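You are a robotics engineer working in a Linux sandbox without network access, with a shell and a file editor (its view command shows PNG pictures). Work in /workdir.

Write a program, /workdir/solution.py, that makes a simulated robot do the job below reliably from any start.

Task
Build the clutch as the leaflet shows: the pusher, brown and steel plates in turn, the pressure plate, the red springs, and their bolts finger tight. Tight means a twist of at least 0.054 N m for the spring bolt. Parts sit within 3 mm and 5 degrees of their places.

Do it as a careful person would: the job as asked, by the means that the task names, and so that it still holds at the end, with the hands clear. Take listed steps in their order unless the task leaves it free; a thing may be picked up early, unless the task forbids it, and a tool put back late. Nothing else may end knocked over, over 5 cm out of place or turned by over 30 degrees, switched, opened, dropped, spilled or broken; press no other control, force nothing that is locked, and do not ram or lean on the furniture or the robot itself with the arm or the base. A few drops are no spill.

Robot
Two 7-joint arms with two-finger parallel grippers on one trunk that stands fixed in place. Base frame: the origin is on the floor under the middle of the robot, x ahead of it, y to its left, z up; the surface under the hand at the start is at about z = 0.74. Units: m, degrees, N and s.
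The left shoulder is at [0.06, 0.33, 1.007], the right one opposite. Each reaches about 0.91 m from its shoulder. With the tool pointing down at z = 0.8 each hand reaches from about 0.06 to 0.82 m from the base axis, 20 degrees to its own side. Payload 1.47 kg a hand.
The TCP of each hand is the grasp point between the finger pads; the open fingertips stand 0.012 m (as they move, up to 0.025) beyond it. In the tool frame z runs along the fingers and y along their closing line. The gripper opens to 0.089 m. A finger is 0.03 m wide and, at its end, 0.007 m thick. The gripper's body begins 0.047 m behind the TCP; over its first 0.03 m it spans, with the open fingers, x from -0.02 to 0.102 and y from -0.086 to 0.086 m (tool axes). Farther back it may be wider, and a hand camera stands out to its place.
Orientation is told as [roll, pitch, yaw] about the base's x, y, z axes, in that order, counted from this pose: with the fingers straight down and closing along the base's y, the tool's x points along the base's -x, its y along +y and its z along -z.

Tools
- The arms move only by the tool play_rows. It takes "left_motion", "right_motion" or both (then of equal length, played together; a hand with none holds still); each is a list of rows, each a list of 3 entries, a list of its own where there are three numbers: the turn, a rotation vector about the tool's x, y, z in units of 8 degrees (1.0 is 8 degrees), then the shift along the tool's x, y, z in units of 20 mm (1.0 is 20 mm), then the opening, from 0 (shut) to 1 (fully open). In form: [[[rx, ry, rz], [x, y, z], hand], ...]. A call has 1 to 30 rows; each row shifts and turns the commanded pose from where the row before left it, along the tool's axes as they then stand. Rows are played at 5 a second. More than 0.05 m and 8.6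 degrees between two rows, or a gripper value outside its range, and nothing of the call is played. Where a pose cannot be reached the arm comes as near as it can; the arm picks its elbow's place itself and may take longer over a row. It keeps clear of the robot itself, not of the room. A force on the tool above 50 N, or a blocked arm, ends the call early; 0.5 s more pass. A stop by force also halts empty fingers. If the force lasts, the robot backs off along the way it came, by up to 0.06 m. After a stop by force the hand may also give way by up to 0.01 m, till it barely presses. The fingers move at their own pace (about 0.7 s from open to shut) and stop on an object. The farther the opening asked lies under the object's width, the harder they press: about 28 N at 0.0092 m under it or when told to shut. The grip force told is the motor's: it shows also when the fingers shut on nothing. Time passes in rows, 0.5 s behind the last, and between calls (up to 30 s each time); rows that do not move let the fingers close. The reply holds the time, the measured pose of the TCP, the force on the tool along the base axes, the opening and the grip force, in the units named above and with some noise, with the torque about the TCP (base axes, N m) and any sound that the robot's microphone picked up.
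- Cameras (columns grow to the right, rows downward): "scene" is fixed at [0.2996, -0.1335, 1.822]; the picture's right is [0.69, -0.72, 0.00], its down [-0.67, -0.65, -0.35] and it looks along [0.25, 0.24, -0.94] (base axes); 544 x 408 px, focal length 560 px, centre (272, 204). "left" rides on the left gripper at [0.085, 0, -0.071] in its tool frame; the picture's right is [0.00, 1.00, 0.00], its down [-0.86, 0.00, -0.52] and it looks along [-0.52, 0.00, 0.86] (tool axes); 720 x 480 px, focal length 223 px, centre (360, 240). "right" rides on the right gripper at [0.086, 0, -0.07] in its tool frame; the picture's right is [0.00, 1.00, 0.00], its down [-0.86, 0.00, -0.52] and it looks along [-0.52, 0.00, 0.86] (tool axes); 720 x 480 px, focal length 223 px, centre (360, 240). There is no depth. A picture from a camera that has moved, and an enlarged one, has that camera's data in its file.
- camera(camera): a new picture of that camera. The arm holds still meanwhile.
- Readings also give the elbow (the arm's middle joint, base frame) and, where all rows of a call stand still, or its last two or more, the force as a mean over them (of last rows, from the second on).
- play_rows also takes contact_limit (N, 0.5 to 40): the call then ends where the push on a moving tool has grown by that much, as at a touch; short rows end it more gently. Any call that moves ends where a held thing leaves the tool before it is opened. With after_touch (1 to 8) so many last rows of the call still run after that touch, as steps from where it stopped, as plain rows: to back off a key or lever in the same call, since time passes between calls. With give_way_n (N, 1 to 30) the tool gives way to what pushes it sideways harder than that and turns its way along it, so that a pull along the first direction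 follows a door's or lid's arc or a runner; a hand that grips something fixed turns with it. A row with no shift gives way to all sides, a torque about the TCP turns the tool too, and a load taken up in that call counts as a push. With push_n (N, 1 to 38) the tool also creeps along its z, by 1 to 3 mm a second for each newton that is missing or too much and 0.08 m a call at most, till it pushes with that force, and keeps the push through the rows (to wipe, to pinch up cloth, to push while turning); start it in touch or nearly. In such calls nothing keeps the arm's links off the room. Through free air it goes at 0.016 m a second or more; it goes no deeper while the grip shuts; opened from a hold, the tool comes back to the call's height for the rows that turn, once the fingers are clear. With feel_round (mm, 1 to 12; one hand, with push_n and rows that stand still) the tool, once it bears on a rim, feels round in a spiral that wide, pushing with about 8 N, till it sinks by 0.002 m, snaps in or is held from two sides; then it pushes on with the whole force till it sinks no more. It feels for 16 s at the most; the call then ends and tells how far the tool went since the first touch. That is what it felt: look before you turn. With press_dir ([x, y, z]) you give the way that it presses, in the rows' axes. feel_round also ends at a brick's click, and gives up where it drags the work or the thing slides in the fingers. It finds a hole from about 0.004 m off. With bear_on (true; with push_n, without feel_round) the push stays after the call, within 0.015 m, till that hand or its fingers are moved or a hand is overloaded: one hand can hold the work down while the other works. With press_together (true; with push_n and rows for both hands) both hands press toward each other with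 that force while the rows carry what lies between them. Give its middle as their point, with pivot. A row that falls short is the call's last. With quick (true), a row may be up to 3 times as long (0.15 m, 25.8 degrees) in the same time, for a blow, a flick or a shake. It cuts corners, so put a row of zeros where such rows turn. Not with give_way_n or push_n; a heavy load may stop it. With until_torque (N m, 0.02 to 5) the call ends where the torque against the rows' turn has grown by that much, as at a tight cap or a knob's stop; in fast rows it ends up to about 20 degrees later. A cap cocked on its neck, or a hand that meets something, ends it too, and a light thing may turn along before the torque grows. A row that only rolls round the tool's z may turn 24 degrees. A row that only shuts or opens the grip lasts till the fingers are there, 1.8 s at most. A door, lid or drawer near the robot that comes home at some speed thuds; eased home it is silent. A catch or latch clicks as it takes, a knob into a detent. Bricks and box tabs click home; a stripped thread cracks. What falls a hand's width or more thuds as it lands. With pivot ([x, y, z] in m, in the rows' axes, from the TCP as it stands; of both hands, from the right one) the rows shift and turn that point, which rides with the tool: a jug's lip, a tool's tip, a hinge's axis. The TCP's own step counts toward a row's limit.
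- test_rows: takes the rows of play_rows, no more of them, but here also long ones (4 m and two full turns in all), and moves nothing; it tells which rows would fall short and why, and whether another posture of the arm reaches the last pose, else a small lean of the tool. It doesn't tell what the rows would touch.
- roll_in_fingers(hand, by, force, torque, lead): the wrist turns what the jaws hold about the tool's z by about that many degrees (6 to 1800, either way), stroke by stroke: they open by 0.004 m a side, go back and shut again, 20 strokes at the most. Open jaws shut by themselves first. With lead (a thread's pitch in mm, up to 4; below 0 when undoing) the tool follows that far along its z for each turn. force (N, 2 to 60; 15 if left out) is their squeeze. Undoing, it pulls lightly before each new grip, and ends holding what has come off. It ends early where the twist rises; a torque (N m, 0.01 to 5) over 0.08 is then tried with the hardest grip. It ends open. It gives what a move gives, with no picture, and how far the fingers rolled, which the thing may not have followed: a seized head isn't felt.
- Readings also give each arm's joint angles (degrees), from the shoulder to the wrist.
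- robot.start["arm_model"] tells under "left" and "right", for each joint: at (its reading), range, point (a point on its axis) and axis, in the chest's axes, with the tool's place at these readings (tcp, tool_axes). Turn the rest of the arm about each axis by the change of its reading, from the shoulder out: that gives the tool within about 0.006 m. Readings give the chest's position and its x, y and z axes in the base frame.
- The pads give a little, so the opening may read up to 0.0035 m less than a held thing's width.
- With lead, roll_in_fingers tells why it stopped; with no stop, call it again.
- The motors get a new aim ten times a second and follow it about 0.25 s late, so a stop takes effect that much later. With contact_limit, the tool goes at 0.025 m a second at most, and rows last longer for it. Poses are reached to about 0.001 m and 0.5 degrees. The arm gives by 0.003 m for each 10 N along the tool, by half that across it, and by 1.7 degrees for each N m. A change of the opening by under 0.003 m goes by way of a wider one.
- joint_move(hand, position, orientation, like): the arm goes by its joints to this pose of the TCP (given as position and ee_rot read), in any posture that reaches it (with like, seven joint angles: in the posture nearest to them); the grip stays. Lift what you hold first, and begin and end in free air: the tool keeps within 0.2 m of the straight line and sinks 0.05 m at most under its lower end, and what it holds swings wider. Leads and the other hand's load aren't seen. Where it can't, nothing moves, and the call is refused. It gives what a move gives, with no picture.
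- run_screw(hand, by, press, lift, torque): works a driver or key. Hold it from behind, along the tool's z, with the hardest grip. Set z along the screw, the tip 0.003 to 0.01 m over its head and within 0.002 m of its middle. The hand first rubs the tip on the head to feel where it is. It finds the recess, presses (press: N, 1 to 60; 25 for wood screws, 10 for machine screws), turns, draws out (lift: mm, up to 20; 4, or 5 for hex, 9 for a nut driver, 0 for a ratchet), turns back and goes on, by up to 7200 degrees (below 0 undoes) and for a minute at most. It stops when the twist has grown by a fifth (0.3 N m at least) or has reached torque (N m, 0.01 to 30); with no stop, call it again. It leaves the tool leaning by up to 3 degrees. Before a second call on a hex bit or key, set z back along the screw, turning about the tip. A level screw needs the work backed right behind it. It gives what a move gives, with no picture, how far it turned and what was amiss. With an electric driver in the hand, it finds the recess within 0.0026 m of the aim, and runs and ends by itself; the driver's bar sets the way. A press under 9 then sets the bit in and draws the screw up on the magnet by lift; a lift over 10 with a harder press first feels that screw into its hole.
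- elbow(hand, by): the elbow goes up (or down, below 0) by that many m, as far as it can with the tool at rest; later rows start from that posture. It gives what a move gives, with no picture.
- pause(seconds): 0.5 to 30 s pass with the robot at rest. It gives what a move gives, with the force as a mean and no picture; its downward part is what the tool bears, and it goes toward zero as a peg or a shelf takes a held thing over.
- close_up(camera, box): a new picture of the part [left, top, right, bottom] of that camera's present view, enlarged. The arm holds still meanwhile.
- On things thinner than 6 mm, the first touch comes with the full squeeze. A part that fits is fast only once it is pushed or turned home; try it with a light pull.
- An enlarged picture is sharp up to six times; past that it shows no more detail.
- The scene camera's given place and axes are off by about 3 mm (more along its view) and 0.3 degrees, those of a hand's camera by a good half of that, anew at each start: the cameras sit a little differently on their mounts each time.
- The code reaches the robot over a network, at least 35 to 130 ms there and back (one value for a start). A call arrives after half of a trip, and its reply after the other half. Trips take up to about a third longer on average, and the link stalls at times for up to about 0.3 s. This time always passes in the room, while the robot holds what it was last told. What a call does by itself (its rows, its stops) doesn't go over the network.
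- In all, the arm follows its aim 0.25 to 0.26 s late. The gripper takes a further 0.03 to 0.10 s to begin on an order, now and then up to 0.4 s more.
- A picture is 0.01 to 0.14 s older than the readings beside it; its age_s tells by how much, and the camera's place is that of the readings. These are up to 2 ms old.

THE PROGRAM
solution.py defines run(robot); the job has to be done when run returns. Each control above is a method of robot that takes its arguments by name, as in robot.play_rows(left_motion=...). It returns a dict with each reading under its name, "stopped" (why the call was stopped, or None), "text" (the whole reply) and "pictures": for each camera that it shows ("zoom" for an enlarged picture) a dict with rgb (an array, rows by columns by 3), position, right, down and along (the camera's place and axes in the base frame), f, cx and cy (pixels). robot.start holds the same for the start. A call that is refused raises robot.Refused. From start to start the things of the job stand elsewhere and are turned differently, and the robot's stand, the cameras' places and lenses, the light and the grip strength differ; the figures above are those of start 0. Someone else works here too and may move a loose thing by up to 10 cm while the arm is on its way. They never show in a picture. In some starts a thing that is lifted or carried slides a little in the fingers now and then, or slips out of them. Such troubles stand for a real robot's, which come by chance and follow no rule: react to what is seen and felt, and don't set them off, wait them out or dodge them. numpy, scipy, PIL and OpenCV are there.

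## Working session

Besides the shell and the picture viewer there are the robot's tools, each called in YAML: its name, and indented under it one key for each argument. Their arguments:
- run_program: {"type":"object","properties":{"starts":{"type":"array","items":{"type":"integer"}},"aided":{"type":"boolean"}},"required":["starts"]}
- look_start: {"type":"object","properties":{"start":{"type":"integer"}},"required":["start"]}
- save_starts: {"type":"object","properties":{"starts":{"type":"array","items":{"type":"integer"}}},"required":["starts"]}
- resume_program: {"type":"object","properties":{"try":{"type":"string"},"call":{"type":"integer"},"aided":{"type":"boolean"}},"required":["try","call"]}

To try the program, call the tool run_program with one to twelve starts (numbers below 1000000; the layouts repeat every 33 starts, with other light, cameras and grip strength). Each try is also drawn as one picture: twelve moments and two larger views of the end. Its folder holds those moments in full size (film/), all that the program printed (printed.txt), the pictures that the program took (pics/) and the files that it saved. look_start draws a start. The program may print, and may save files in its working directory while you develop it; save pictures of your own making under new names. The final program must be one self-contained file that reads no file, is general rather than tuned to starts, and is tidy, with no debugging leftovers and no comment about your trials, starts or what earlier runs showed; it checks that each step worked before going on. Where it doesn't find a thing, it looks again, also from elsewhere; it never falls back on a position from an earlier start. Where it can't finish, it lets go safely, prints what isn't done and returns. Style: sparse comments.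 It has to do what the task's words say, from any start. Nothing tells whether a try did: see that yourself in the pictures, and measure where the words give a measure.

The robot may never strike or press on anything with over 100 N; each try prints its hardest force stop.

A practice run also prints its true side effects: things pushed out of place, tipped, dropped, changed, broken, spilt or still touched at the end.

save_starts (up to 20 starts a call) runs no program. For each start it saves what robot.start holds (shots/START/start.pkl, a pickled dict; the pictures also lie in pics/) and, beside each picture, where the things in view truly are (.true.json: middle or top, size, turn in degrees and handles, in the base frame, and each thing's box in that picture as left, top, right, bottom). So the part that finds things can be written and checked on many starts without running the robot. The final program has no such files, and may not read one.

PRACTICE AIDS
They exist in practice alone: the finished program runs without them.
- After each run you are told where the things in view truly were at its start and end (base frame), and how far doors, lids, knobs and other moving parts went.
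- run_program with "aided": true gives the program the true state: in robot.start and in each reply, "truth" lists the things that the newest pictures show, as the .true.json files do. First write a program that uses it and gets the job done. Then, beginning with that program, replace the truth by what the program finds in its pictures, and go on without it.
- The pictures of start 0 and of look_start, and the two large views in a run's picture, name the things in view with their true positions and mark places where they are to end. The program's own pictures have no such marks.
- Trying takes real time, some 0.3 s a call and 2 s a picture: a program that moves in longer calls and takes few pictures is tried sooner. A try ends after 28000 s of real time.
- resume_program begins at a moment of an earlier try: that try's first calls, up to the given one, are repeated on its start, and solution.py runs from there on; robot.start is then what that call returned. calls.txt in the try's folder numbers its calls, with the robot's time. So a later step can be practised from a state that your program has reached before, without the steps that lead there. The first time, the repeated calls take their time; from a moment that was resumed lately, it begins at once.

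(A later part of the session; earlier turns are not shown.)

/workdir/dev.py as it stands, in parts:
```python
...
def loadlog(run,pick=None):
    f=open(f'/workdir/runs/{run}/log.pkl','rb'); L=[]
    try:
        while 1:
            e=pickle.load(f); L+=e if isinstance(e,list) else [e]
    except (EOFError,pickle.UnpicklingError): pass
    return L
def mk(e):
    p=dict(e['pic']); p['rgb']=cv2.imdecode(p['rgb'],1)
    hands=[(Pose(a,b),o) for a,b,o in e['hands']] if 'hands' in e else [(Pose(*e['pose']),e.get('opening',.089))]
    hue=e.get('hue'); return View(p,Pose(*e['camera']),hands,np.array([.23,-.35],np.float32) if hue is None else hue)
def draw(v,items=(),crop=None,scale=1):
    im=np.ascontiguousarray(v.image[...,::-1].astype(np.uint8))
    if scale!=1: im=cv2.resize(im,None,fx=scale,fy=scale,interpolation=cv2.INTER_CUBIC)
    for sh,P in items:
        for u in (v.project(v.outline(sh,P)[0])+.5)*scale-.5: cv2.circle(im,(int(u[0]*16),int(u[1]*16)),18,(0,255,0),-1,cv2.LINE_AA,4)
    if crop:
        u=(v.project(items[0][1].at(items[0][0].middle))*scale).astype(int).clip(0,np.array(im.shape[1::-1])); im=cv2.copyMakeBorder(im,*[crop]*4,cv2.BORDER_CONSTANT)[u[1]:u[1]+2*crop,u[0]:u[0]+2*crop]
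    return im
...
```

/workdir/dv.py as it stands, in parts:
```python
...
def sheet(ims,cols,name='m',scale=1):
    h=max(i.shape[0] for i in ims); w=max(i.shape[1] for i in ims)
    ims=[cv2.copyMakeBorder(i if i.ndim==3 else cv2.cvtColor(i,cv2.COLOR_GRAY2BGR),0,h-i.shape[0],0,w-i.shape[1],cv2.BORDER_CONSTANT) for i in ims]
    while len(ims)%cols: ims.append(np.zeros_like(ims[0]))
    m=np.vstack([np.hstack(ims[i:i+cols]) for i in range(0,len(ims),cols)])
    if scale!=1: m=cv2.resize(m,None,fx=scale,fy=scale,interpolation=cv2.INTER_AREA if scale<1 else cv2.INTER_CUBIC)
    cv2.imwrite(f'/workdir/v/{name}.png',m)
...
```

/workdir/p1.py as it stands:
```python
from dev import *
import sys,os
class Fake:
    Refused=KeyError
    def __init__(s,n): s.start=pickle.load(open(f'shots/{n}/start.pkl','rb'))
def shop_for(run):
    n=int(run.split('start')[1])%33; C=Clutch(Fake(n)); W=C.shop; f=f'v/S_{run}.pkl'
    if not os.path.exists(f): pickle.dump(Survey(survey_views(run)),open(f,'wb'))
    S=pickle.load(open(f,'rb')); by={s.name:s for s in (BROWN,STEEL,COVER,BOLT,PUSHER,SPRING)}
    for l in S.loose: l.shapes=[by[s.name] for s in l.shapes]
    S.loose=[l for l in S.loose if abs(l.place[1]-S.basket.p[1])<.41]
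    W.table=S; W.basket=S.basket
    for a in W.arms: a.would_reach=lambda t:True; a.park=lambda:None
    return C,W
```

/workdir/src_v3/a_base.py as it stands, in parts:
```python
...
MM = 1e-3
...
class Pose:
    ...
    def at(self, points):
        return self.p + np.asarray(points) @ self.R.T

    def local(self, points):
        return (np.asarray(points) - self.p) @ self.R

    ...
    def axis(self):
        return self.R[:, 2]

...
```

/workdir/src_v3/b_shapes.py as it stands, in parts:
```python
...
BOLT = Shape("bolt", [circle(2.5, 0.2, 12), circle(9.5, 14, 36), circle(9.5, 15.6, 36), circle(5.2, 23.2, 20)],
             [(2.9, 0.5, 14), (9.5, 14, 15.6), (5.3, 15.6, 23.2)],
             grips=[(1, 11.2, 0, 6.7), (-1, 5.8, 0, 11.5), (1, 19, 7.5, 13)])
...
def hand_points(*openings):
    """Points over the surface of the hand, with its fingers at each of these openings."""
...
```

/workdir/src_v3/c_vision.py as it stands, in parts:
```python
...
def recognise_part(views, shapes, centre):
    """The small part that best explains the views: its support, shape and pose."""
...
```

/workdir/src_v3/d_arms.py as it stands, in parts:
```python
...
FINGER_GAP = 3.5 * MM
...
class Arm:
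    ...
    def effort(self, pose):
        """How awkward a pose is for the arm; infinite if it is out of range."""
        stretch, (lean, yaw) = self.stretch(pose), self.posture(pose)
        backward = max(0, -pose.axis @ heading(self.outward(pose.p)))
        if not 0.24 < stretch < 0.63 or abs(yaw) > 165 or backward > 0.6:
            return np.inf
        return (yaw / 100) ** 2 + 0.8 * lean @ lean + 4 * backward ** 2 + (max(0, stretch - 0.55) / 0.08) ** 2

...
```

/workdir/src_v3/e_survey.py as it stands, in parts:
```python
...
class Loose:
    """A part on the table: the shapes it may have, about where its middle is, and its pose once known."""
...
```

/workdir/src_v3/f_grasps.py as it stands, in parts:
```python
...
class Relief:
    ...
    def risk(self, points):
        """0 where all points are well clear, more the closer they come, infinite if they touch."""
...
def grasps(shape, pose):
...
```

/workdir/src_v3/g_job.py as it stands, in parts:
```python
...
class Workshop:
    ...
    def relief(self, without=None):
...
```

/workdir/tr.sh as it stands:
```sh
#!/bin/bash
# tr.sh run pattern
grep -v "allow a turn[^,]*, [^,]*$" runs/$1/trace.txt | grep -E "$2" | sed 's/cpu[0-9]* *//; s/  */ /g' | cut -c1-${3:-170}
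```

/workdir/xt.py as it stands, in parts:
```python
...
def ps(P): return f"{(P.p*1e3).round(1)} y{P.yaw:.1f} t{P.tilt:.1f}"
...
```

```bash
cd /workdir; ./tr.sh 033_start678 '=====|examine .*->|plan_grasp|!|take|recognise_part|survey ->' 260 | awk '/===== bolt 4/{f=1} /===== bolt 2/{f=0} f' | head -40
cat > t.py <<'EOF'
from dev import *
L=loadlog('033_start678')
ims=[]
for n in (211,212,213,214,222,223,224):
    v=mk(L[n]); ims.append(cv2.resize(draw(v),(540,360)))
sheet(ims,3)
EOF
python3 t.py
```

```text
 907.4 c701 ===== bolt 4 rss168
 917.0 c709 recognise_part (v152, v153, v154) (bolt) [0.628 0.128 0.751] -> (0.6262, bolt, [628.2 127.9 739.4] y-0.0 t0.0) 
 917.0 c709 examine ['bolt']@[628. 128. 751.] -> True 
 917.0 c710 plan_grasp ['bolt']@[628. 128. 751.] -> (left, G(end1 [623.2 127.9 781.1] y-0.0 t180.0 c0.5)) 
 930.5 c719 take left bolt [628.2 127.9 739.4] y-0.0 t0.0 0.0112 1 -> None w10.0
 1150.6 c787 ===== bolt 3 rss168
 1160.8 c795 recognise_part (v167, v168, v169) (bolt, pusher) [0.422 0.146 0.755] -> (0.5854, bolt, [422.9 146.3 739.1] y-0.0 t0.0) 
 1160.8 c795 examine ['bolt']@[423. 146. 751.] -> True 
 1160.8 c796 plan_grasp ['bolt']@[423. 146. 751.] -> (left, G(end1 [422.9 146.3 780.8] y-15.0 t180.0 c0.4)) 
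 1180.5 c809 ! take the fingers did not shut on the bolt
 1180.5 c809 ! pick_up the fingers did not shut on the bolt
 1180.5 c809 ! insert_part the fingers did not shut on the bolt
 1227.8 c835 recognise_part (v178, v179, v180) (bolt, pusher) [0.412 0.144 0.755] -> (0.4955, bolt, [424.9 147. 741.4] y-17.5 t64.0) 
 1227.8 c835 examine ['bolt']@[415. 144. 747.] -> True 
 1235.9 c838 plan_grasp ['bolt']@[415. 144. 747.] -> (right, G(end1 [398.3 137.7 773. ] y17.1 t173.6 c2.4)) 
 1248.8 c848 take right bolt [424.9 147. 741.4] y-17.5 t64.0 0.0112 1 -> None w10.2
 1268.1 c864 take left bolt [460.5 -70.6 999.2] y90.1 t129.3 0.0058 -1 -> None w4.6
 1293.1 c882 take right bolt [460.3 -63. 990.6] y-2.4 t91.3 0.0112 1 -> None w10.6
```

View /workdir/v/m.png

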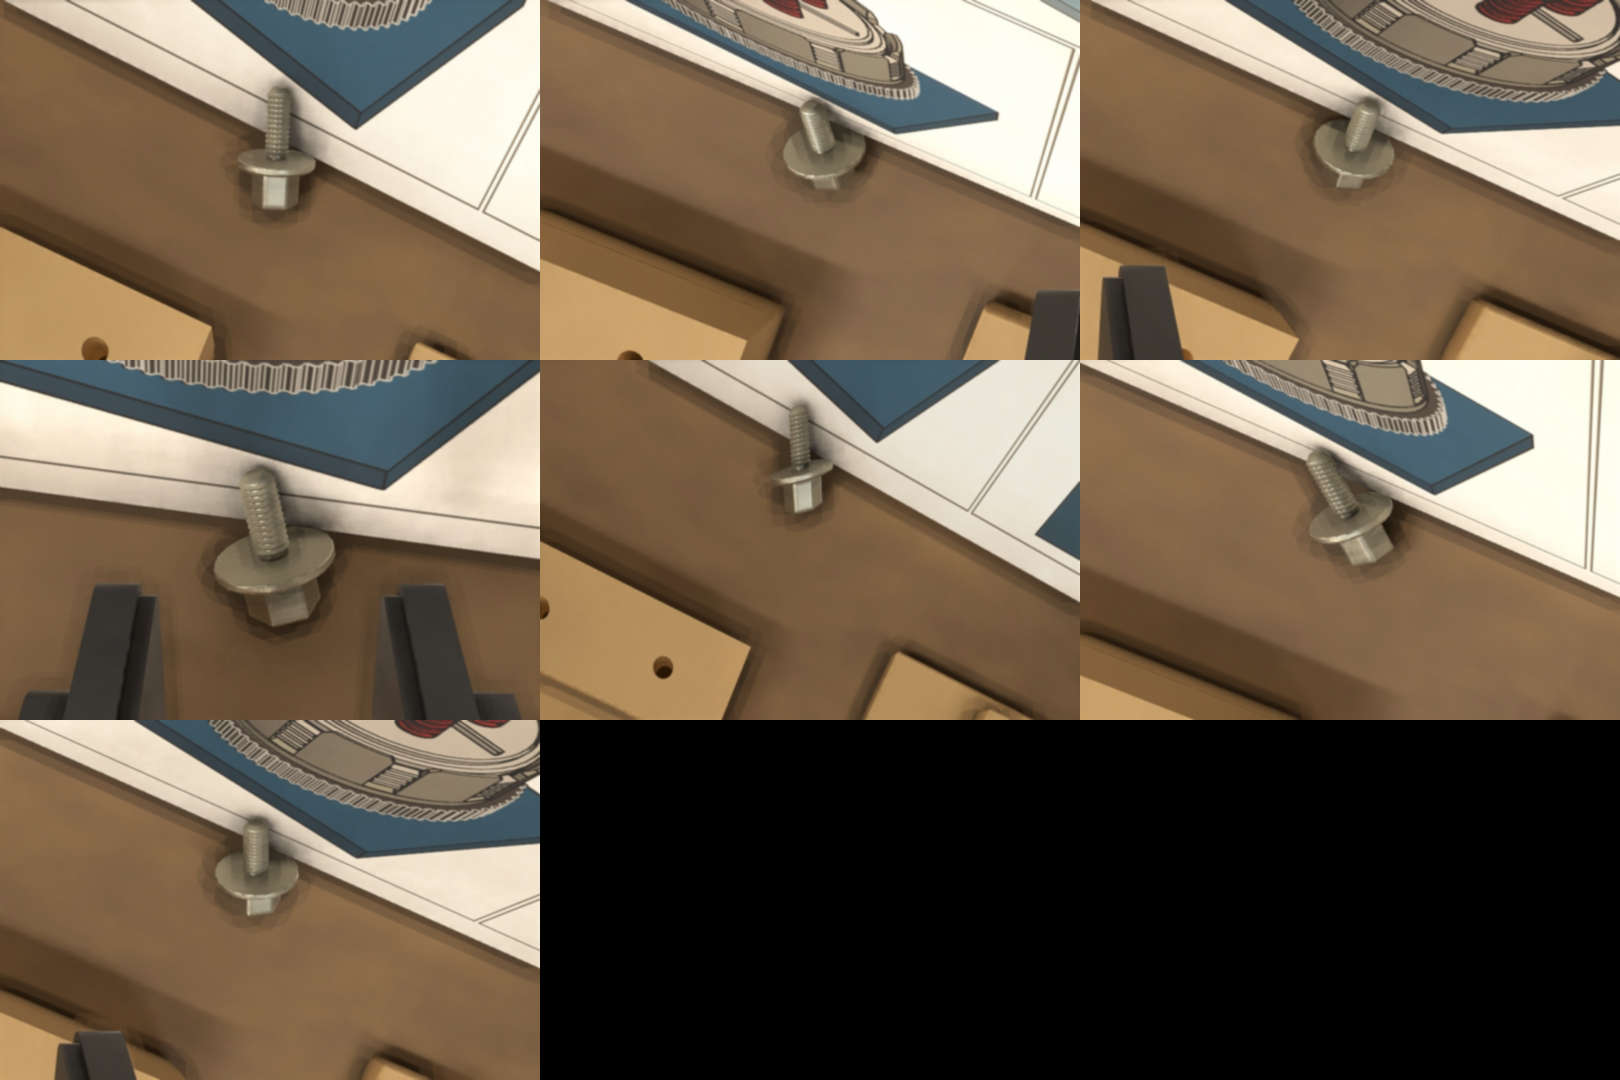

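```bash
cd /workdir; ./tr.sh 033_start678 '.' 200 | awk '$1>1160 && $1<1182' | head -20; echo; echo 660; ./tr.sh 033_start660 '=====|examine .*->|plan_grasp|!|recognise|survey ->|drag' 330 | awk '/===== bolt 4/{f=1} f' | head -30; echo; grep -c drag runs/*/trace.txt | grep -v ":0"
```

```text
 1160.8 c795 recognise_part (v167, v168, v169) (bolt, pusher) [0.422 0.146 0.755] -> (0.5854, bolt, [422.9 146.3 739.1] y-0.0 t0.0) 
 1160.8 c795 examine ['bolt']@[423. 146. 751.] -> True 
 1160.8 c796 plan_grasp ['bolt']@[423. 146. 751.] -> (left, G(end1 [422.9 146.3 780.8] y-15.0 t180.0 c0.4)) 
 1160.8 c796 > pick_up ['bolt']@[423. 146. 751.] left G(end1 [422.9 146.3 780.8] y-15.0 t180.0 c0.4)
 1170.6 c798 sup pick_up (v170) bolt [422.2 146.4 739.1] y0.0 t0.4 0.62
 1180.5 c809 ! take the fingers did not shut on the bolt
 1180.5 c809 ! pick_up the fingers did not shut on the bolt
 1180.5 c809 ! insert_part the fingers did not shut on the bolt

660
 906.0 c674 ===== bolt 4 rss168
 922.2 c684 recognise_part (v153, v154, v155) (bolt) [0.59 0.132 0.751] -> (0.5821, bolt, [590.2 132.2 740.1] y-0.0 t0.0) 
 922.2 c684 examine ['bolt']@[590. 132. 752.] -> True 
 922.2 c685 plan_grasp ['bolt']@[590. 132. 752.] -> (left, G(end1 [590.2 132.2 781.8] y-15.0 t180.0 c0.4)) 
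 1153.3 c763 ===== bolt 3 rss168
 1163.7 c771 recognise_part (v167, v168, v169) (bolt) [0.641 0.164 0.752] -> (0.5752, bolt, [641.2 164.7 739.3] y0.0 t0.0) 
 1163.7 c771 examine ['bolt']@[641. 165. 751.] -> True 
 1163.7 c772 plan_grasp ['bolt']@[641. 165. 751.] -> (left, G(end1 [641.2 164.7 781. ] y-15.0 t180.0 c0.4)) 
 1397.0 c848 ===== bolt 2 rss168
 1407.8 c856 recognise_part (v181, v182, v183) (bolt) [0.698 0.18 0.759] -> (0.5449, bolt, [699.4 179.7 748.1] y-0.2 t4.9) 
 1407.8 c856 examine ['bolt']@[698. 180. 760.] -> True 
 1407.8 c857 plan_grasp ['bolt']@[698. 180. 760.] -> (left, G(end1 [687. 180.3 788.9] y-0.2 t175.1 c0.6)) 
 1651.4 c946 ===== bolt 1 rss168
 1653.7 c948 ! insert_part no bolt could be found and reached
 1697.9 c973 recognise_part (v203, v204, v205) (bolt, pusher) [0.536 0.088 0.763] -> (0.2466, pusher, [541.6 91. 772.7] y76.3 t93.7) 
 1697.9 c973 examine ['bolt', 'pusher']@[536. 88. 763.] -> False 
 1708.2 c979 recognise_part (v206, v207, v208) (bolt, pusher) [0.698 0.07 0.767] -> (0.4696, bolt, [712.4 73.5 763. ] y-148.3 t118.1) 
 1708.2 c979 examine ['bolt']@[702. 71. 758.] -> True 
 1708.2 c980 plan_grasp ['bolt']@[702. 71. 758.] -> (left, G(end-1 [704.3 74.1 784.5] y14.5 t151.1 c2.3)) 

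runs/030_start238/trace.txt:16
runs/030_start245/trace.txt:14
runs/030_start258/trace.txt:16
runs/030_start262/trace.txt:16
runs/033_start678/trace.txt:14
```

```bash
cd /workdir; echo 684; ./tr.sh 033_start684 '=====|examine .*->|plan_grasp|!|recognise|shake|sup pick_up|sup plate_is|take|short' 200 | awk '/left the/{f=1} f' | awk '/=====/{n++} n<1' | head -70
```

```text
684
 401.7 c276 ! insert_plate the steel plate left the right hand
 440.4 c295 sup plate_is_seated (v80) steel plate [526.9 60.7 790.6] y91.4 t0.0 0.38
 447.6 c301 recognise_fallen (v81, v82, v83) steel plate [527.5 60.6 740. ] y90.2 t0.0 51 -> (0.4344, steel plate, [627.9 44.5 750.1] y45.3 t60.8) 
 478.2 c307 recognise_plate (v84, v85, v86) steel plate [0.629 0.044 0.751] [0.873 0.003 0.488] -> (0.2349, steel plate, [624.6 38.2 758.7] y2.6 t70.4) 
 478.2 c307 examine ['steel plate']@[629. 44. 751.] -> False 
 493.2 c315 recognise_plate (v87, v88, v89) steel plate [ 0.602 -0.118 0.763] [0. 0. 1.] -> (0.7755, steel plate, [ 602. -118.6 760.3] y1.1 t0.2) 
 493.2 c315 examine ['steel plate']@[ 602. -119. 762.] -> True 
 493.2 c316 plan_grasp ['steel plate']@[ 602. -119. 762.] -> (right, G(end1 [580.7 -75.9 786.9] y26.6 t179.8 c3.6)) 
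 498.1 c318 sup pick_up (v90) steel plate [ 602.2 -118.6 760.2] y1.2 t0.2 0.93
 508.9 c330 ! take the fingers did not shut on the steel plate
 508.9 c330 ! pick_up the fingers did not shut on the steel plate
 508.9 c330 ! insert_plate the fingers did not shut on the steel plate
 550.5 c350 sup plate_is_seated (v97) steel plate [527.4 60.6 791.1] y87.6 t0.3 0.39
 557.5 c356 recognise_fallen (v98, v99, v100) steel plate [528. 60.5 740. ] y90.1 t0.0 51 -> (0.434, steel plate, [538.7 129.8 773.8] y2.2 t66.1) 
 589.1 c362 recognise_plate (v101, v102, v103) steel plate [0.539 0.131 0.774] [0.003 0.914 0.405] -> (0.4338, steel plate, [546.5 131.8 787.5] y5.5 t77.0) 
 589.1 c362 examine ['steel plate']@[546. 133. 788.] -> True 
 589.1 c363 plan_grasp ['steel plate']@[546. 133. 788.] -> (left, G(end0 [594.4 137.9 805.1] y-89.5 t143.0 c0.1)) 
 595.5 c365 sup pick_up (v104) steel plate [546.6 131.6 787.4] y5.5 t77.1 0.15
 595.5 c365 ! pick_up the steel plate is no longer where it was
 595.5 c365 ! insert_plate the steel plate is no longer where it was
 634.5 c384 sup plate_is_seated (v111) steel plate [527.3 60.4 790.8] y87.2 t0.3 0.39
 641.3 c390 recognise_fallen (v112, v113, v114) steel plate [527.9 60.4 740. ] y90.2 t0.0 51 -> (0.4239, steel plate, [521.4 133.2 773. ] y1.0 t72.8) 
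 673.3 c396 recognise_plate (v115, v116, v117) steel plate [0.521 0.135 0.773] [0. 0.955 0.295] -> (0.4008, steel plate, [525.1 137.4 766.3] y1.1 t79.7) 
 673.3 c396 examine ['steel plate']@[525. 139. 767.] -> True 
 673.3 c397 plan_grasp ['steel plate']@[525. 139. 767.] -> (left, G(end0 [480.4 147.8 787.7] y-66.9 t119.7 c0.1)) 
 679.6 c399 sup pick_up (v118) steel plate [525.3 137.4 766.3] y0.7 t79.4 0.08
 679.6 c399 ! pick_up the steel plate is no longer where it was
 679.6 c399 ! insert_plate the steel plate is no longer where it was
 718.4 c418 sup plate_is_seated (v125) steel plate [527.4 60.3 791.1] y87.1 t0.5 0.41
 725.2 c424 recognise_fallen (v126, v127, v128) steel plate [527.9 60.3 740. ] y90.2 t0.0 51 -> (0.3432, steel plate, [528.1 60.8 795.8] y1.7 t8.0) 
 756.4 c430 recognise_plate (v129, v130, v131) steel plate [0.528 0.061 0.797] [0.134 0.036 0.99 ] -> (0.3021, steel plate, [528.1 60.8 796. ] y0.0 t8.4) 
 756.4 c430 examine ['steel plate']@[528. 61. 797.] -> True 
 756.4 c430 plan_grasp ['steel plate']@[528. 61. 797.] -> None 
 756.4 c430 > shake_down ['steel plate']@[528. 61. 797.]
 772.1 c443 short left 9.5 [528.5 60.9 813.3] y-30.0 t179.9
 783.6 c449 shake_down ['steel plate']@[528. 61. 797.] -> None 
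 783.6 c449 ! insert_plate the steel plate was caught in the basket
 823.0 c469 sup plate_is_seated (v138) steel plate [527. 60.6 791.1] y87.3 t0.3 0.38
 829.8 c475 recognise_fallen (v139, v140, v141) steel plate [527.6 60.6 740. ] y90.1 t0.0 51 -> (0.3945, steel plate, [529. 131.7 772.2] y-0.1 t68.9) 
 855.6 c481 recognise_plate (v142, v143, v144) steel plate [0.529 0.133 0.773] [0.001 0.933 0.359] -> (0.388, steel plate, [519.8 138.3 768.8] y0.0 t84.3) 
 855.6 c481 examine ['steel plate']@[520. 140. 769.] -> True 
 855.6 c482 plan_grasp ['steel plate']@[520. 140. 769.] -> (left, G(end0 [471.8 146.4 785.6] y-90.4 t135.7 c0.0)) 
 861.8 c484 sup pick_up (v145) steel plate [519.6 138.6 768.5] y0.0 t83.6 0.13
 861.8 c484 ! pick_up the steel plate is no longer where it was
 861.8 c484 ! insert_plate the steel plate is no longer where it was
 902.3 c504 sup plate_is_seated (v152) steel plate [527.4 60.5 790.8] y87.8 t0.3 0.39
 909.2 c510 recognise_fallen (v153, v154, v155) steel plate [527.9 60.5 740. ] y90.2 t0.0 51 -> (0.4133, steel plate, [508.1 129.1 776.6] y1.5 t66.9) 
 935.9 c516 recognise_plate (v156, v157, v158) steel plate [0.508 0.13 0.777] [-0. 0.92 0.392] -> (0.4478, steel plate, [510.1 132.5 788.3] y1.0 t78.1) 
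 935.9 c516 examine ['steel plate']@[510. 134. 789.] -> True 
 935.9 c517 plan_grasp ['steel plate']@[510. 134. 789.] -> (left, G(end0 [461.7 139.2 804.2] y-92.4 t141.8 c0.1)) 
 941.9 c519 sup pick_up (v159) steel plate [510.4 132.3 788.5] y1.3 t78.4 0.14
 941.9 c519 ! pick_up the steel plate is no longer where it was
 941.9 c519 ! insert_plate the steel plate is no longer where it was
 980.2 c538 sup plate_is_seated (v166) steel plate [527.4 60.5 791.1] y92.9 t0.4 0.42
 987.0 c544 recognise_fallen (v167, v168, v169) steel plate [527.9 60.6 740. ] y90.3 t0.0 51 -> (0.403, steel plate, [538. 129.5 776. ] y6.8 t66.9) 
 1017.0 c550 recognise_plate (v170, v171, v172) steel plate [0.538 0.131 0.777] [-0.002 0.92 0.392] -> (0.2023, steel plate, [526.3 140.7 773. ] y2.3 t86.7) 
 1017.0 c550 examine ['steel plate']@[538. 131. 777.] -> False 
 1031.2 c558 recognise_plate (v173, v174, v175) steel plate [ 0.6 -0.104 0.763] [0. 0. 1.] -> (0.7427, steel plate, [ 600.4 -103.6 760.1] y7.3 t0.2) 
 1031.2 c558 examine ['steel plate']@[ 600. -104. 762.] -> True 
 1031.2 c559 plan_grasp ['steel plate']@[ 600. -104. 762.] -> (right, G(end1 [590.7 -56.9 776. ] y11.8 t179.8 c0.0)) 
 1037.0 c561 sup pick_up (v176) steel plate [ 600.7 -104.1 760. ] y7.4 t0.1 0.93
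 1043.5 c569 take right steel plate [ 600.4 -103.6 760.1] y7.3 t0.2 0.0134 1 -> None w12.5
 1070.4 c593 sup plate_is_seated (v180) steel plate [527.6 60.2 792.1] y89.7 t0.1 0.54
```

```bash
cd /workdir; echo 681; ./tr.sh 033_start681 '=====|examine .*->|plan_grasp|!|recognise|measure|lower_part|take|short|release|hand_over|put_down' 190 | awk '/===== pusher/{f=1} /===== brown/{f=0} f' | head -60; echo 663;  ./tr.sh 033_start663 '=====|examine .*->|plan_grasp|!|recognise|shake|sup pick_up|take|survey ->' 330 | awk '/left the/{f=1} f' | awk '/=====/{n++} n<1' | head -30
```

```text
681
 127.2 c67 ===== pusher 1 rss168
 135.6 c73 recognise_part (v27, v28, v29) (bolt, pusher) [ 0.766 -0.064 0.755] -> (0.6614, pusher, [767.7 -62.2 760.1] y-0.0 t180.0) 
 135.6 c73 examine ['pusher']@[768. -62. 750.] -> True 
 135.6 c74 plan_grasp ['pusher']@[768. -62. 750.] -> (right, G(end-1 [760.5 -62.2 778.8] y0.0 t140.0 c0.7)) 
 152.2 c85 take right pusher [767.7 -62.2 760.1] y-0.0 t180.0 0.007 -1 -> None w6.2
 154.2 c87 > hand_over right
 164.0 c92 measure_load right (v31, v32) -> None [-6.3 -0.2 18. ] y-0.0 t40.6 sup 0.81
 171.0 c99 take left pusher [459.9 58.4 983.8] y52.5 t69.7 0.017 1 -> None w16.6
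 172.2 c100 release right 0.007 -> None tool [458. 39.5 983.7] y-60.7 t108.8 w14.1
 184.2 c105 hand_over right -> left 
 194.0 c110 measure_load left (v33, v34) -> None [ 0.2 -0.1 40.3] y180.0 t179.9 sup 0.71
 207.2 c127 lower_part left M None 61 58 -> True 
 208.1 c128 release left 0.0016 -> None tool [519.4 -68.5 838.3] y-78.8 t179.9 w17.7
 215.2 c136 measure_load left (v37, v38) -> None [-0. -0.1 41.1] y-180.0 t179.9 sup 0.69
 228.2 c153 lower_part left M None 61 58 -> True 
 229.2 c154 release left 0.0016 -> None tool [519.2 -68.4 838.7] y-78.4 t179.8 w17.7
 236.4 c162 measure_load left (v41, v42) -> None [ 0.2 -0.2 41.6] y-180.0 t179.9 sup 0.69
 250.3 c180 lower_part left M None 61 58 -> True 
 251.3 c181 release left 0.0016 -> None tool [518.8 -67.8 840.1] y-78.8 t179.7 w17.0
 258.3 c189 measure_load left (v45, v46) -> None [ 0.1 -0.2 41.8] y-180.0 t179.9 sup 0.68
 273.3 c208 lower_part left M None 61 58 -> True 
 274.3 c209 release left 0.0016 -> None tool [519. -68. 839.6] y-78.2 t179.6 w17.0
 281.3 c217 measure_load left (v49, v50) -> None [-0.2 -0.2 42.3] y-180.0 t179.9 sup 0.68
 294.5 c234 lower_part left M None 61 58 -> True 
 295.5 c235 release left 0.0016 -> None tool [519.3 -68.3 840.6] y-78.3 t179.9 w17.4
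 302.5 c243 measure_load left (v53, v54) -> None [ 0.1 -0.2 42.5] y-180.0 t179.9 sup 0.65
 314.1 c258 lower_part left M None 61 58 -> True 
 315.0 c259 release left 0.0016 -> None tool [519.3 -68. 840.3] y-78.6 t179.6 w17.5
 320.4 c264 ! insert_part the pusher does not go into its place
 326.1 c266 > put_down left
 338.7 c277 release left 0.007 -> None tool [ 389.9 -127.9 784.3] y-54.3 t179.7 w23.6
 341.6 c280 put_down left -> None 
 388.7 c305 recognise_part (v64, v65, v66) (bolt, pusher) [ 0.388 -0.128 0.755] -> (0.6919, pusher, [ 389.9 -127.9 739.5] y0.0 t0.0) 
 388.7 c305 examine ['pusher']@[ 390. -128. 750.] -> True 
 388.7 c306 plan_grasp ['pusher']@[ 390. -128. 750.] -> (right, G(end1 [ 389.9 -127.9 779.5] y30.0 t180.0 c1.0)) 
 404.8 c315 take right pusher [ 389.9 -127.9 739.5] y0.0 t0.0 0.017 1 -> None w16.7
 415.9 c322 measure_load right (v68, v69) -> None [-0.1 -0.2 39.3] y180.0 t179.9 sup 0.77
 430.8 c341 lower_part right M None 61 58 -> True 
 431.8 c342 release right 0.0016 -> None tool [521.1 -68.3 837.6] y11.7 t179.8 w17.1
 439.2 c350 measure_load right (v72, v73) -> None [ 0. -0.3 41.4] y180.0 t180.0 sup 0.74
 454.7 c370 lower_part right M None 61 58 -> True 
 456.3 c371 release right 0.0016 -> None tool [520.6 -68.5 839.1] y11.7 t179.8 w17.7
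 463.3 c379 measure_load right (v76, v77) -> None [ 0. -0.2 41.8] y180.0 t179.8 sup 0.73
 477.2 c397 lower_part right M None 61 58 -> True 
 478.2 c398 release right 0.0016 -> None tool [520.7 -68.2 839.5] y11.0 t179.7 w17.5
 485.4 c406 measure_load right (v80, v81) -> None [-0.4 -0.2 42.7] y180.0 t178.8 sup 0.72
 501.1 c426 lower_part right M None 61 58 -> True 
 502.1 c427 release right 0.0016 -> None tool [520.4 -68.5 840.9] y11.5 t179.3 w16.9
663
 316.2 c223 ! insert_plate the brown plate left the right hand
 365.9 c249 recognise_fallen (v65, v66, v67) brown plate [470.9 16.1 740. ] y90.9 t0.0 43.5 -> (0.1588, brown plate, [510.1 115.6 774.9] y-2.4 t61.4) 
 400.2 c255 recognise_plate (v68, v69, v70) brown plate [0.508 0.184 0.763] [0. 0. 1.] -> (0.5116, brown plate, [507. 184.8 760.1] y8.7 t0.6) 
 400.2 c255 examine ['brown plate']@[507. 185. 763.] -> True 
 406.4 c258 plan_grasp ['brown plate']@[507. 185. 763.] -> (right, G(end1 [455.9 181. 775.4] y94.2 t179.4 c0.0)) 
 412.6 c260 sup pick_up (v71) brown plate [506.5 185.4 760.1] y8.7 t0.3 0.64
 420.6 c269 take right brown plate [507. 184.8 760.1] y8.7 t0.6 0.0183 1 -> None w17.6
```

```bash
cd /workdir; for s in 672 675 684 687; do echo $s; ./tr.sh 033_start$s 'examine .*->|plan_grasp|! pick_up|recognise_part|sup pick_up|short|stop' 190 | grep -B4 -A3 -E "! pick_up the (spring|bolt|fingers met)" | head -24; done
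```

```text
672
 802.4 c572 recognise_part (v124, v125, v126) (spring) [0.752 0.054 0.755] -> (0.7773, spring, [752.4 54.3 766.2] y0.0 t180.0) 
 802.4 c572 examine ['spring']@[752. 54. 753.] -> True 
 802.4 c573 plan_grasp ['spring']@[752. 54. 753.] -> (left, G(end-1 [755.4 54.3 783.5] y0.0 t160.0 c0.5)) 
 809.7 c575 sup pick_up (v127) spring [752.3 54.3 766.2] y0.0 t179.9 0.05
 809.7 c575 ! pick_up the spring is no longer where it was
 861.1 c601 recognise_part (v135, v136, v137) (spring) [0.76 0.026 0.755] -> (0.8434, spring, [760. 24.8 766.3] y0.0 t180.0) 
 861.1 c601 examine ['spring']@[760. 25. 753.] -> True 
 861.1 c602 plan_grasp ['spring']@[760. 25. 753.] -> (left, G(end-1 [755.6 26. 783.6] y-15.0 t160.0 c0.3)) 
675
 650.9 c467 recognise_part (v106, v107, v108) (spring) [0.396 0.174 0.755] -> (0.786, spring, [395.3 176.3 766.1] y-0.0 t180.0) 
 650.9 c467 examine ['spring']@[395. 176. 753.] -> True 
 650.9 c468 plan_grasp ['spring']@[395. 176. 753.] -> (left, G(end-1 [395.3 176.3 779.8] y-30.0 t180.0 c0.0)) 
 658.7 c470 sup pick_up (v109) spring [395.3 176.4 766.1] y0.0 t180.0 0.02
 658.7 c470 ! pick_up the spring is no longer where it was
 707.0 c496 recognise_part (v117, v118, v119) (spring) [0.68 0.014 0.755] -> (0.7748, spring, [679.9 16.2 766.2] y-0.0 t180.0) 
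 707.0 c496 examine ['spring']@[680. 16. 753.] -> True 
 707.0 c497 plan_grasp ['spring']@[680. 16. 753.] -> (left, G(end-1 [675.9 18.5 782.1] y-30.0 t170.0 c0.1)) 
 714.2 c499 sup pick_up (v120) spring [679.9 16.1 766. ] y0.0 t179.1 0.78
 718.8 c504 stop left stopped in row 1 (left hand): the force on the tool changed by as much as was asked; the commanded pose now li [1.0, -0.2, -0.2]
 718.8 c504 short left 5.5 [675.3 19.1 787.5] y-30.0 t170.0
 720.8 c506 ! pick_up the fingers met something beside the spring
 765.4 c530 recognise_part (v128, v129, v130) (spring) [0.68 0.014 0.755] -> (0.7484, spring, [680.1 16.2 766.3] y-0.0 t180.0) 
 765.4 c530 examine ['spring']@[680. 16. 753.] -> True 
 775.0 c533 plan_grasp ['spring']@[680. 16. 753.] -> (right, G(end-1 [676.8 12.9 782.2] y45.0 t170.0 c0.1)) 
684
 1281.1 c762 recognise_part (v213, v214, v215) (spring) [0.404 0.07 0.755] -> (0.839, spring, [403.7 69.3 765.8] y0.0 t180.0) 
 1281.1 c762 examine ['spring']@[404. 69. 753.] -> True 
 1281.1 c763 plan_grasp ['spring']@[404. 69. 753.] -> (left, G(end-1 [403.7 69.3 779.5] y-30.0 t180.0 c0.0)) 
 1289.6 c765 sup pick_up (v216) spring [403.7 69.4 765.8] y0.0 t180.0 0.03
 1289.6 c765 ! pick_up the spring is no longer where it was
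 1343.0 c793 recognise_part (v224, v225, v226) (spring) [ 0.674 -0.02 0.767] -> (0.7905, spring, [672.7 -20.4 773.7] y-0.0 t180.0) 
 1343.0 c793 examine ['spring']@[673. -20. 761.] -> True 
 1343.0 c794 plan_grasp ['spring']@[673. -20. 761.] -> (right, G(end-1 [668.1 -20.4 789.7] y0.0 t170.0 c0.1)) 
687
 1644.2 c1007 recognise_part (v191, v192, v193) (bolt, pusher) [0.752 0.144 0.755] -> (0.6083, bolt, [752. 142.7 740.2] y-0.0 t0.0) 
 1644.2 c1007 examine ['bolt']@[752. 143. 752.] -> True 
 1644.2 c1008 plan_grasp ['bolt']@[752. 143. 752.] -> (left, G(end1 [754.9 141.9 785.5] y-15.0 t160.0 c1.8)) 
 1652.5 c1010 sup pick_up (v194) bolt [752. 142.5 740.2] y-0.0 t0.0 0.03
 1652.5 c1010 ! pick_up the bolt is no longer where it was
 1705.1 c1037 recognise_part (v202, v203, v204) (bolt, pusher) [ 0.754 -0.088 0.755] -> (0.6204, bolt, [754.9 -88.3 739.6] y-0.0 t0.0) 
 1705.1 c1037 examine ['bolt']@[755. -88. 751.] -> True 
 1705.1 c1038 plan_grasp ['bolt']@[755. -88. 751.] -> (right, G(end1 [757.9 -88.3 784.9] y0.0 t160.0 c1.8)) 
```

```bash
cd /workdir; for s in 660 663 666 669 672 675 678 681 684 687 690 691; do echo $s; ./tr.sh 033_start$s '=====|release .*0.0016|view_basket .*->|measure_load|short|stop' 150 | awk '/===== pusher/{print p; f=1} /===== brown/{f=0} {p=$0} f' | grep -v "=====" | awk '/measure_load/{m=$0; next} /release/{sub(/.*None /,"",m); sub(/.*release /,""); sub(/0.0016 -> None tool /,""); print "   ",$0," | held",m; next} /view_basket/{sub(/.*-> v[0-9]* /,""); print "    basket",$0; next} {print "    ",substr($0,1,40)}'; done
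```

```text
660
    basket [465.2 118.8 740. ] y0.0 t0.0
      220.9 c134 stop left stopped in row 1 (
      220.9 c134 short left 3.7 [465.4 118.6 
    left [466.7 118.5 837.7] y11.8 t178.3 w17.6  | held [ 0.2 0.1 39.5] y180.0 t178.6 sup 0.74
    basket [465. 119. 740.] y0.2 t0.0
663
    basket [471.2 15.9 740. ] y90.9 t0.0
      221.1 c135 stop right stopped in row 1 
    right [471.6 14.7 838.5] y12.9 t179.8 w16.5  | held [ 0.5 0.1 40. ] y-180.0 t179.9 sup 0.75
      246.2 c164 stop right stopped in row 1 
      246.2 c164 short right 6.9 [471. 15.6 8
      267.4 c190 stop right stopped in row 1 
    right [471.9 15.5 839.5] y12.8 t179.9 w17.6  | held [ 0.3 0.1 40.1] y-180.0 t179.7 sup 0.75
    basket [471.1 16.2 740. ] y90.8 t0.0
666
    basket [415.9 11.5 740. ] y8.3 t0.0
      296.0 c180 stop right stopped in row 1 
      296.0 c180 short right 4.6 [416. 10.5 8
      319.6 c209 stop right stopped in row 1 
      319.6 c209 short right 1.4 [416.1 10.9 
    right [416.3 10.7 839.3] y20.3 t179.0 w17.0  | held [-0.5 -0.4 39.9] y-180.0 t178.9 sup 0.74
    right [416.5 10.8 838.6] y20.1 t178.7 w17.4  | held [-0.4 -0.4 40. ] y-180.0 t179.0 sup 0.74
    right [416.1 11. 838.7] y20.4 t179.1 w17.9  | held [-0.4 -0.4 40.2] y-180.0 t179.0 sup 0.71
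    right [416.2 11.2 838.9] y20.5 t178.9 w17.7  | held [-0.2 -0.4 40.9] y180.0 t179.1 sup 0.73
    basket [414.6 12. 740. ] y8.6 t0.0
669
    basket [561.7 94.4 740. ] y89.9 t0.0
    left [563. 94. 838.3] y11.9 t179.6 w17.1  | held [-0.5 -0. 40.1] y180.0 t179.9 sup 0.74
    basket [561.6 94.4 740. ] y89.9 t0.0
672
    basket [489.9 69. 740. ] y173.7 t0.0
      194.7 c113 stop right stopped in row 1 
      194.7 c113 short right 1.3 [490.4 68.4 
    right [491.1 68.6 838.3] y5.6 t179.6 w17.6  | held [-0.3 0.3 38.7] y-180.0 t179.9 sup 0.77
    basket [489.7 68.9 740. ] y173.6 t0.0
675
    basket [527.9 110.3 740. ] y90.2 t0.0
    left [528.9 110. 839.4] y12.4 t179.3 w17.8  | held [ 0.6 -0. 41.3] y180.0 t179.2 sup 0.73
    basket [528.2 110.1 740. ] y90.2 t0.0
678
    basket [527.8 60.1 740. ] y90.1 t0.0
      195.1 c118 stop right stopped in row 1 
    right [528.8 59.3 839.1] y12.3 t179.7 w17.1  | held [-0.1 0.2 40. ] y-180.0 t180.0 sup 0.75
      218.8 c147 stop right stopped in row 1 
      218.8 c147 short right 3.4 [528.2 60.5 
      238.6 c172 stop right stopped in row 1 
      238.6 c172 short right 3.5 [528.2 60.6 
      259.4 c196 stop right stopped in row 1 
      259.4 c196 short right 2.3 [528.2 60.4 
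    right [528. 59.9 842.8] y12.2 t179.2 w17.9  | held [-0.2 0.2 41. ] y-180.0 t179.2 sup 0.74
    basket [527.2 60.3 740. ] y90.1 t0.0
681
    basket [519.9 -67.9 740. ] y-0.6 t0.0
    left [519.4 -68.5 838.3] y-78.8 t179.9 w17.7  | held [ 0.2 -0.1 40.3] y180.0 t179.9 sup 0.71
    left [519.2 -68.4 838.7] y-78.4 t179.8 w17.7  | held [-0. -0.1 41.1] y-180.0 t179.9 sup 0.69
    left [518.8 -67.8 840.1] y-78.8 t179.7 w17.0  | held [ 0.2 -0.2 41.6] y-180.0 t179.9 sup 0.69
      273.3 c208 stop left stopped in row 1 (
    left [519. -68. 839.6] y-78.2 t179.6 w17.0  | held [ 0.1 -0.2 41.8] y-180.0 t179.9 sup 0.68
    left [519.3 -68.3 840.6] y-78.3 t179.9 w17.4  | held [-0.2 -0.2 42.3] y-180.0 t179.9 sup 0.68
    left [519.3 -68. 840.3] y-78.6 t179.6 w17.5  | held [ 0.1 -0.2 42.5] y-180.0 t179.9 sup 0.65
    basket [520.2 -67.6 740. ] y-0.5 t0.0
    right [521.1 -68.3 837.6] y11.7 t179.8 w17.1  | held [-0.1 -0.2 39.3] y180.0 t179.9 sup 0.77
    right [520.6 -68.5 839.1] y11.7 t179.8 w17.7  | held [ 0. -0.3 41.4] y180.0 t180.0 sup 0.74
    right [520.7 -68.2 839.5] y11.0 t179.7 w17.5  | held [ 0. -0.2 41.8] y180.0 t179.8 sup 0.73
      501.1 c426 stop right stopped in row 1 
    right [520.4 -68.5 840.9] y11.5 t179.3 w16.9  | held [-0.4 -0.2 42.7] y180.0 t178.8 sup 0.72
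    basket [519.9 -67.6 740. ] y-0.4 t0.0
684
    basket [527.7 60.6 740. ] y90.2 t0.0
      214.1 c127 stop right stopped in row 1 
      214.1 c127 short right 2.4 [528.2 60. 8
    right [528.6 59.8 840.6] y12.0 t180.0 w17.6  | held [ 0.4 0.1 40.3] y-180.0 t180.0 sup 0.80
    basket [527.6 60.2 740. ] y90.0 t0.0
687
    basket [463.3 44.1 740. ] y172.4 t0.0
      199.2 c119 stop left stopped in row 1 (
      199.2 c119 short left 4.0 [464. 44.5 84
    left [464.9 43.9 838.1] y4.4 t179.5 w17.9  | held [-0.1 -0. 40.2] y180.0 t179.3 sup 0.76
    basket [463.3 44.3 740. ] y172.4 t0.0
690
    basket [577.8 10.1 740. ] y90.1 t0.0
    left [578.7 9.3 838.4] y12.1 t179.2 w17.3  | held [-0.4 0.1 40. ] y180.0 t179.5 sup 0.75
      248.7 c172 stop left stopped in row 1 (
    left [578.3 9.7 839.7] y11.8 t179.4 w17.8  | held [-0.4 0.2 40.8] y-180.0 t179.6 sup 0.71
    left [578.3 9.3 839.5] y12.3 t179.2 w17.6  | held [-0.3 0.1 41.2] y-180.0 t179.4 sup 0.73
    left [577.8 9.5 840.7] y11.7 t178.6 w17.7  | held [-0.6 0.1 42.1] y-180.0 t178.8 sup 0.71
    left [577.8 9.2 840.4] y12.2 t178.6 w17.6  | held [-0.7 0.1 42.7] y-180.0 t178.6 sup 0.76
    basket [577.3 10.6 740. ] y90.4 t0.0
691
    basket [527.7 60.6 740. ] y90.2 t0.0
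    left [529. 60. 838.6] y12.3 t179.9 w17.7  | held [-0.3 -0.1 40.1] y-180.0 t179.7 sup 0.79
    basket [527.8 60.6 740. ] y90.1 t0.0
```

```bash
cd /workdir; cat > g1.py <<'EOF'
from p1 import *
C,W=shop_for('033_start678'); L=loadlog('033_start678')
print([ps(p) for p in W.table.leaflets],[ps(p) for p in W.table.racks])
W.table.loose=[]
for ns,c in (((211,212,213),(.779,-.02,.751)),((222,223,224),(.786,-.017,.75))):
    V=[mk(L[n]) for n in ns]; a,_,P=recognise_part(V,[BOLT],np.array(c)); print(ps(P),P.axis.round(2))
    part=Loose([BOLT],P.at(BOLT.middle),P); R=W.relief(part)
    lf=W.table.leaflets[0]; b=lf.local(P.at(BOLT.edges[:,0]))/MM
    print(' gap to leaflet', ((-b[:,0]*1.8+b[:,2])/np.hypot(1,1.8)).min().round(1), 'low',b[:,2].min().round(1))
    out=[]
    for g in grasps(BOLT,P):
        e=min(a.effort(g.tool) for a in W.arms)
        if e<np.inf:
            H=g.tool.at(hand_points(g.width+2*FINGER_GAP,g.width)); r=R.risk(H)
            q=lf.local(H)/MM; gl=((-q[:,0]*1.8+q[:,2])/np.hypot(1,1.8)).min()
            R2=W.table.leaflets; 
            out.append((g.cost+e+min(r,50),g.end,g.cost,e,r,gl,q[:,2].min(),g))
    out.sort(key=lambda o:o[0])
    for o in out[:4]: print('  ',np.round(o[:7],1),ps(o[7].tool),o[7].width,(o[7].tool.local(P.at(15*MM*Z))*1e3).round(1))
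    W.table.leaflets=[]; R=W.relief(part); W.table.leaflets=[lf]
    o2=[(o,R.risk(o[7].tool.at(hand_points(o[7].width+2*FINGER_GAP,o[7].width)))) for o in out if o[5]>-2 and o[2]<5]
    o2=sorted([x for x in o2 if x[1]<np.inf],key=lambda x:x[0][2]+x[0][3]+x[1]-x[0][5])
    for o,r in o2[:8]: print('  nl',np.round(o[1:7],1),r,ps(o[7].tool),o[7].width,(o[7].tool.local(P.at(15*MM*Z))*1e3).round(1))
EOF
python3 g1.py
```

```text
['[783.4   6.  740. ] yaw -0.4 tilt 0.0'] ['[682.  59. 740.] yaw -0.4 tilt 0.0']
[787.9 -16.8 757.6] yaw -132.1 tilt 124.9 [-0.76 -0.31 -0.57]
 gap to leaflet 1.1 low 0.1
   [11.   0.   6.5  0.5  4.   2.4  1.9] [762.5 -23.2 770.4] yaw 7.2 tilt 135.0 0.019 [-5.2  0.  25.1]
   [50.4  0.   0.   0.4  inf -7.6 -2.8] [767.3 -25.2 766.6] yaw 22.2 tilt 150.0 0.019 [-0.2 -0.  20.2]
   [50.5  0.   0.   0.5  inf -4.6 -5.1] [763.5 -26.8 763.4] yaw 22.2 tilt 135.0 0.019 [-0.2 -0.  20.1]
   [50.6  0.   0.3  0.4  inf -5.3 -5.3] [763.3 -26.8 764.1] yaw 22.2 tilt 150.0 0.019 [ 4.8 -0.  20.2]
  nl [ 0.   4.8  0.5  inf -0.   3.4] 0.0 [766.  -22.7 771.9] yaw 7.2 tilt 135.0 0.019 [-8.7  0.  23.6]
  nl [ 0.   3.4  0.5  inf -1.4  2.3] 0.15 [767.1 -22.6 770.8] yaw 7.2 tilt 135.0 0.019 [-8.7  0.  22.1]
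  nl [ 0.   4.4  0.5  inf -1.1  2. ] 0.5 [763.5 -26.8 770.5] yaw 22.2 tilt 135.0 0.019 [-5.2 -0.  25.1]
  nl [ 0.   4.9  0.5  inf -1.9  4.5] 0.15 [765.7 -25.8 773. ] yaw 22.2 tilt 135.0 0.019 [-8.7 -0.  25.1]
[794.2 -10.7 755.4] yaw -76.6 tilt 117.3 [-0.7  -0.55 -0.46]
 gap to leaflet -5.5 low -0.2
   [ 50.6   0.    0.    0.5   inf -13.5  -5.6] [772.6 -27.6 762.9] yaw 38.1 tilt 135.0 0.019 [-0.2 -0.  20.1]
   [ 50.6   0.    0.    0.6   inf -16.3  -3.3] [775.9 -25.  766.1] yaw 38.1 tilt 150.0 0.019 [-0.2 -0.  20.2]
   [ 50.8   0.    0.3   0.5   inf -14.6  -5.8] [772.5 -27.7 763.6] yaw 38.1 tilt 150.0 0.019 [ 4.8 -0.  20.2]
   [ 50.8   0.    0.3   0.5   inf -12.8  -9.1] [769.9 -29.8 759.4] yaw 38.1 tilt 135.0 0.019 [ 4.8 -0.  20.1]
```

```bash
cd /workdir; grep -h "plan_grasp" runs/03[01]_*/trace.txt runs/033_*/trace.txt | grep -v "brown\|steel\|pressure" | grep "end0\|None" | sed 's/cpu[0-9]* *//; s/  */ /g' | awk '{$1="";$2=""; print}' | sort | uniq -c | sort -k2 | head -30; for s in 687 691; do ./tr.sh 033_start$s 'plan_grasp|take|recognise_part' 170 | grep -A1 -B1 "plan_grasp.*\[7[5-9].* G(end"; done
```

```text
      1   plan_grasp ['bolt']@[774. 58. 749.] -> None
      1   plan_grasp ['bolt']@[774. 58. 750.] -> (left, G(end0 [757.8 55.3 769.8] y10.2 t135.0 c4.4))
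      4   plan_grasp ['bolt']@[774. 58. 750.] -> None
      1   plan_grasp ['bolt']@[774. 58. 751.] -> None
      1   plan_grasp ['bolt']@[775. 58. 750.] -> (left, G(end0 [760.3 55.6 772.1] y10.5 t135.0 c4.9))
      3   plan_grasp ['bolt']@[775. 58. 750.] -> None
      3   plan_grasp ['bolt']@[778. 30. 750.] -> None
      1   plan_grasp ['bolt']@[778. 30. 751.] -> (right, G(end0 [761.7 27.2 770.3] y9.0 t135.0 c4.5))
      6   plan_grasp ['bolt']@[778. 30. 751.] -> None
      1   plan_grasp ['bolt']@[779. -20. 751.] -> (right, G(end0 [762.6 -23.1 770.5] y7.1 t135.0 c6.5))
      1   plan_grasp ['bolt']@[779. 25. 752.] -> (left, G(end0 [760.2 27.3 770.4] y-5.8 t160.0 c4.9))
      1   plan_grasp ['bolt']@[779. 25. 752.] -> (left, G(end0 [760.3 27.1 770.4] y-5.5 t160.0 c4.9))
      8   plan_grasp ['bolt']@[779. 25. 752.] -> None
      1   plan_grasp ['bolt']@[779. 26. 752.] -> None
      7   plan_grasp ['bolt']@[786. -17. 750.] -> None
      1   plan_grasp ['pusher']@[756. 97. 747.] -> (left, G(end0 [754.5 95.5 772.4] y-14.9 t155.0 c3.0))
      1   plan_grasp ['spring']@[613. -36. 748.] -> (right, G(end0 [612.9 -36.3 767.5] y48.5 t180.0 c0.2))
      1   plan_grasp ['spring']@[613. -36. 748.] -> (right, G(end0 [613.1 -36.1 768.3] y49.3 t180.0 c0.0))
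      1   plan_grasp ['spring']@[614. 131. 748.] -> None
      1   plan_grasp ['spring']@[615. 106. 748.] -> None
      1   plan_grasp ['spring']@[615. 139. 747.] -> (left, G(end0 [615.8 138.8 772.7] y22.0 t155.0 c3.2))
      1   plan_grasp ['spring']@[615. 85. 752.] -> None
      4   plan_grasp ['spring']@[615. 85. 753.] -> None
      1   plan_grasp ['spring']@[615. 92. 747.] -> None
      1   plan_grasp ['spring']@[615. 96. 747.] -> None
      1   plan_grasp ['spring']@[616. 118. 748.] -> None
      1   plan_grasp ['spring']@[616. 128. 748.] -> (left, G(end0 [617.1 127.6 773.1] y-5.3 t155.0 c1.7))
      1   plan_grasp ['spring']@[616. 86. 749.] -> None
      1   plan_grasp ['spring']@[621. -34. 748.] -> (right, G(end0 [621.5 -34. 771.5] y45.3 t160.0 c1.6))
      1   plan_grasp ['spring']@[627. 92. 748.] -> (left, G(end0 [627.3 91.6 772.2] y0.2 t160.0 c1.4))
 1286.5 c852 recognise_part (v168, v169, v170) (bolt, pusher) [0.768 0.056 0.755] -> (0.6115, bolt, [784.6 60.1 755.6] y-148.9 t118.5) 
 1286.5 c853 plan_grasp ['bolt']@[774. 58. 750.] -> (left, G(end0 [757.8 55.3 769.8] y10.2 t135.0 c4.4)) 
 1301.8 c862 take left bolt [784.6 60.1 755.6] y-148.9 t118.5 0.019 0 -> None w17.7
--
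 1644.2 c1007 recognise_part (v191, v192, v193) (bolt, pusher) [0.752 0.144 0.755] -> (0.6083, bolt, [752. 142.7 740.2] y-0.0 t0.0) 
 1644.2 c1008 plan_grasp ['bolt']@[752. 143. 752.] -> (left, G(end1 [754.9 141.9 785.5] y-15.0 t160.0 c1.8)) 
 1705.1 c1037 recognise_part (v202, v203, v204) (bolt, pusher) [ 0.754 -0.088 0.755] -> (0.6204, bolt, [754.9 -88.3 739.6] y-0.0 t0.0) 
 1705.1 c1038 plan_grasp ['bolt']@[755. -88. 751.] -> (right, G(end1 [757.9 -88.3 784.9] y0.0 t160.0 c1.8)) 
 1719.8 c1047 take right bolt [754.9 -88.3 739.6] y-0.0 t0.0 0.0112 1 -> None w11.1
 156.3 c85 recognise_part (v33, v34, v35) (bolt, pusher) [0.758 0.096 0.755] -> (0.5524, pusher, [747.3 100.9 742.6] y20.0 t64.1) 
 156.3 c86 plan_grasp ['pusher']@[756. 96. 747.] -> (left, G(end1 [759.6 87.9 775.5] y-30.3 t151.3 c3.2)) 
 171.6 c97 take left pusher [747.3 100.9 742.6] y20.0 t64.1 0.017 1 -> None w16.1
--
 815.4 c600 recognise_part (v128, v129, v130) (spring) [0.78 0.302 0.755] -> (0.8207, spring, [779.8 302.2 765.9] y-0.0 t180.0) 
 815.4 c601 plan_grasp ['spring']@[780. 302. 753.] -> (left, G(end-1 [775.2 302.2 783.2] y-0.0 t160.0 c0.3)) 
 829.4 c611 take left spring [779.8 302.2 765.9] y-0.0 t180.0 0.017 -1 -> None w16.7
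--
 1437.6 c860 recognise_part (v175, v176, v177) (bolt, pusher) [0.77 0.026 0.755] -> (0.5863, bolt, [788.4 24.3 758.7] y174.4 t127.9) 
 1437.6 c861 plan_grasp ['bolt']@[779. 25. 752.] -> (left, G(end0 [760.3 27.1 770.4] y-5.5 t160.0 c4.9)) 
 1452.8 c871 take left bolt [788.4 24.3 758.7] y174.4 t127.9 0.019 0 -> None w17.9
```

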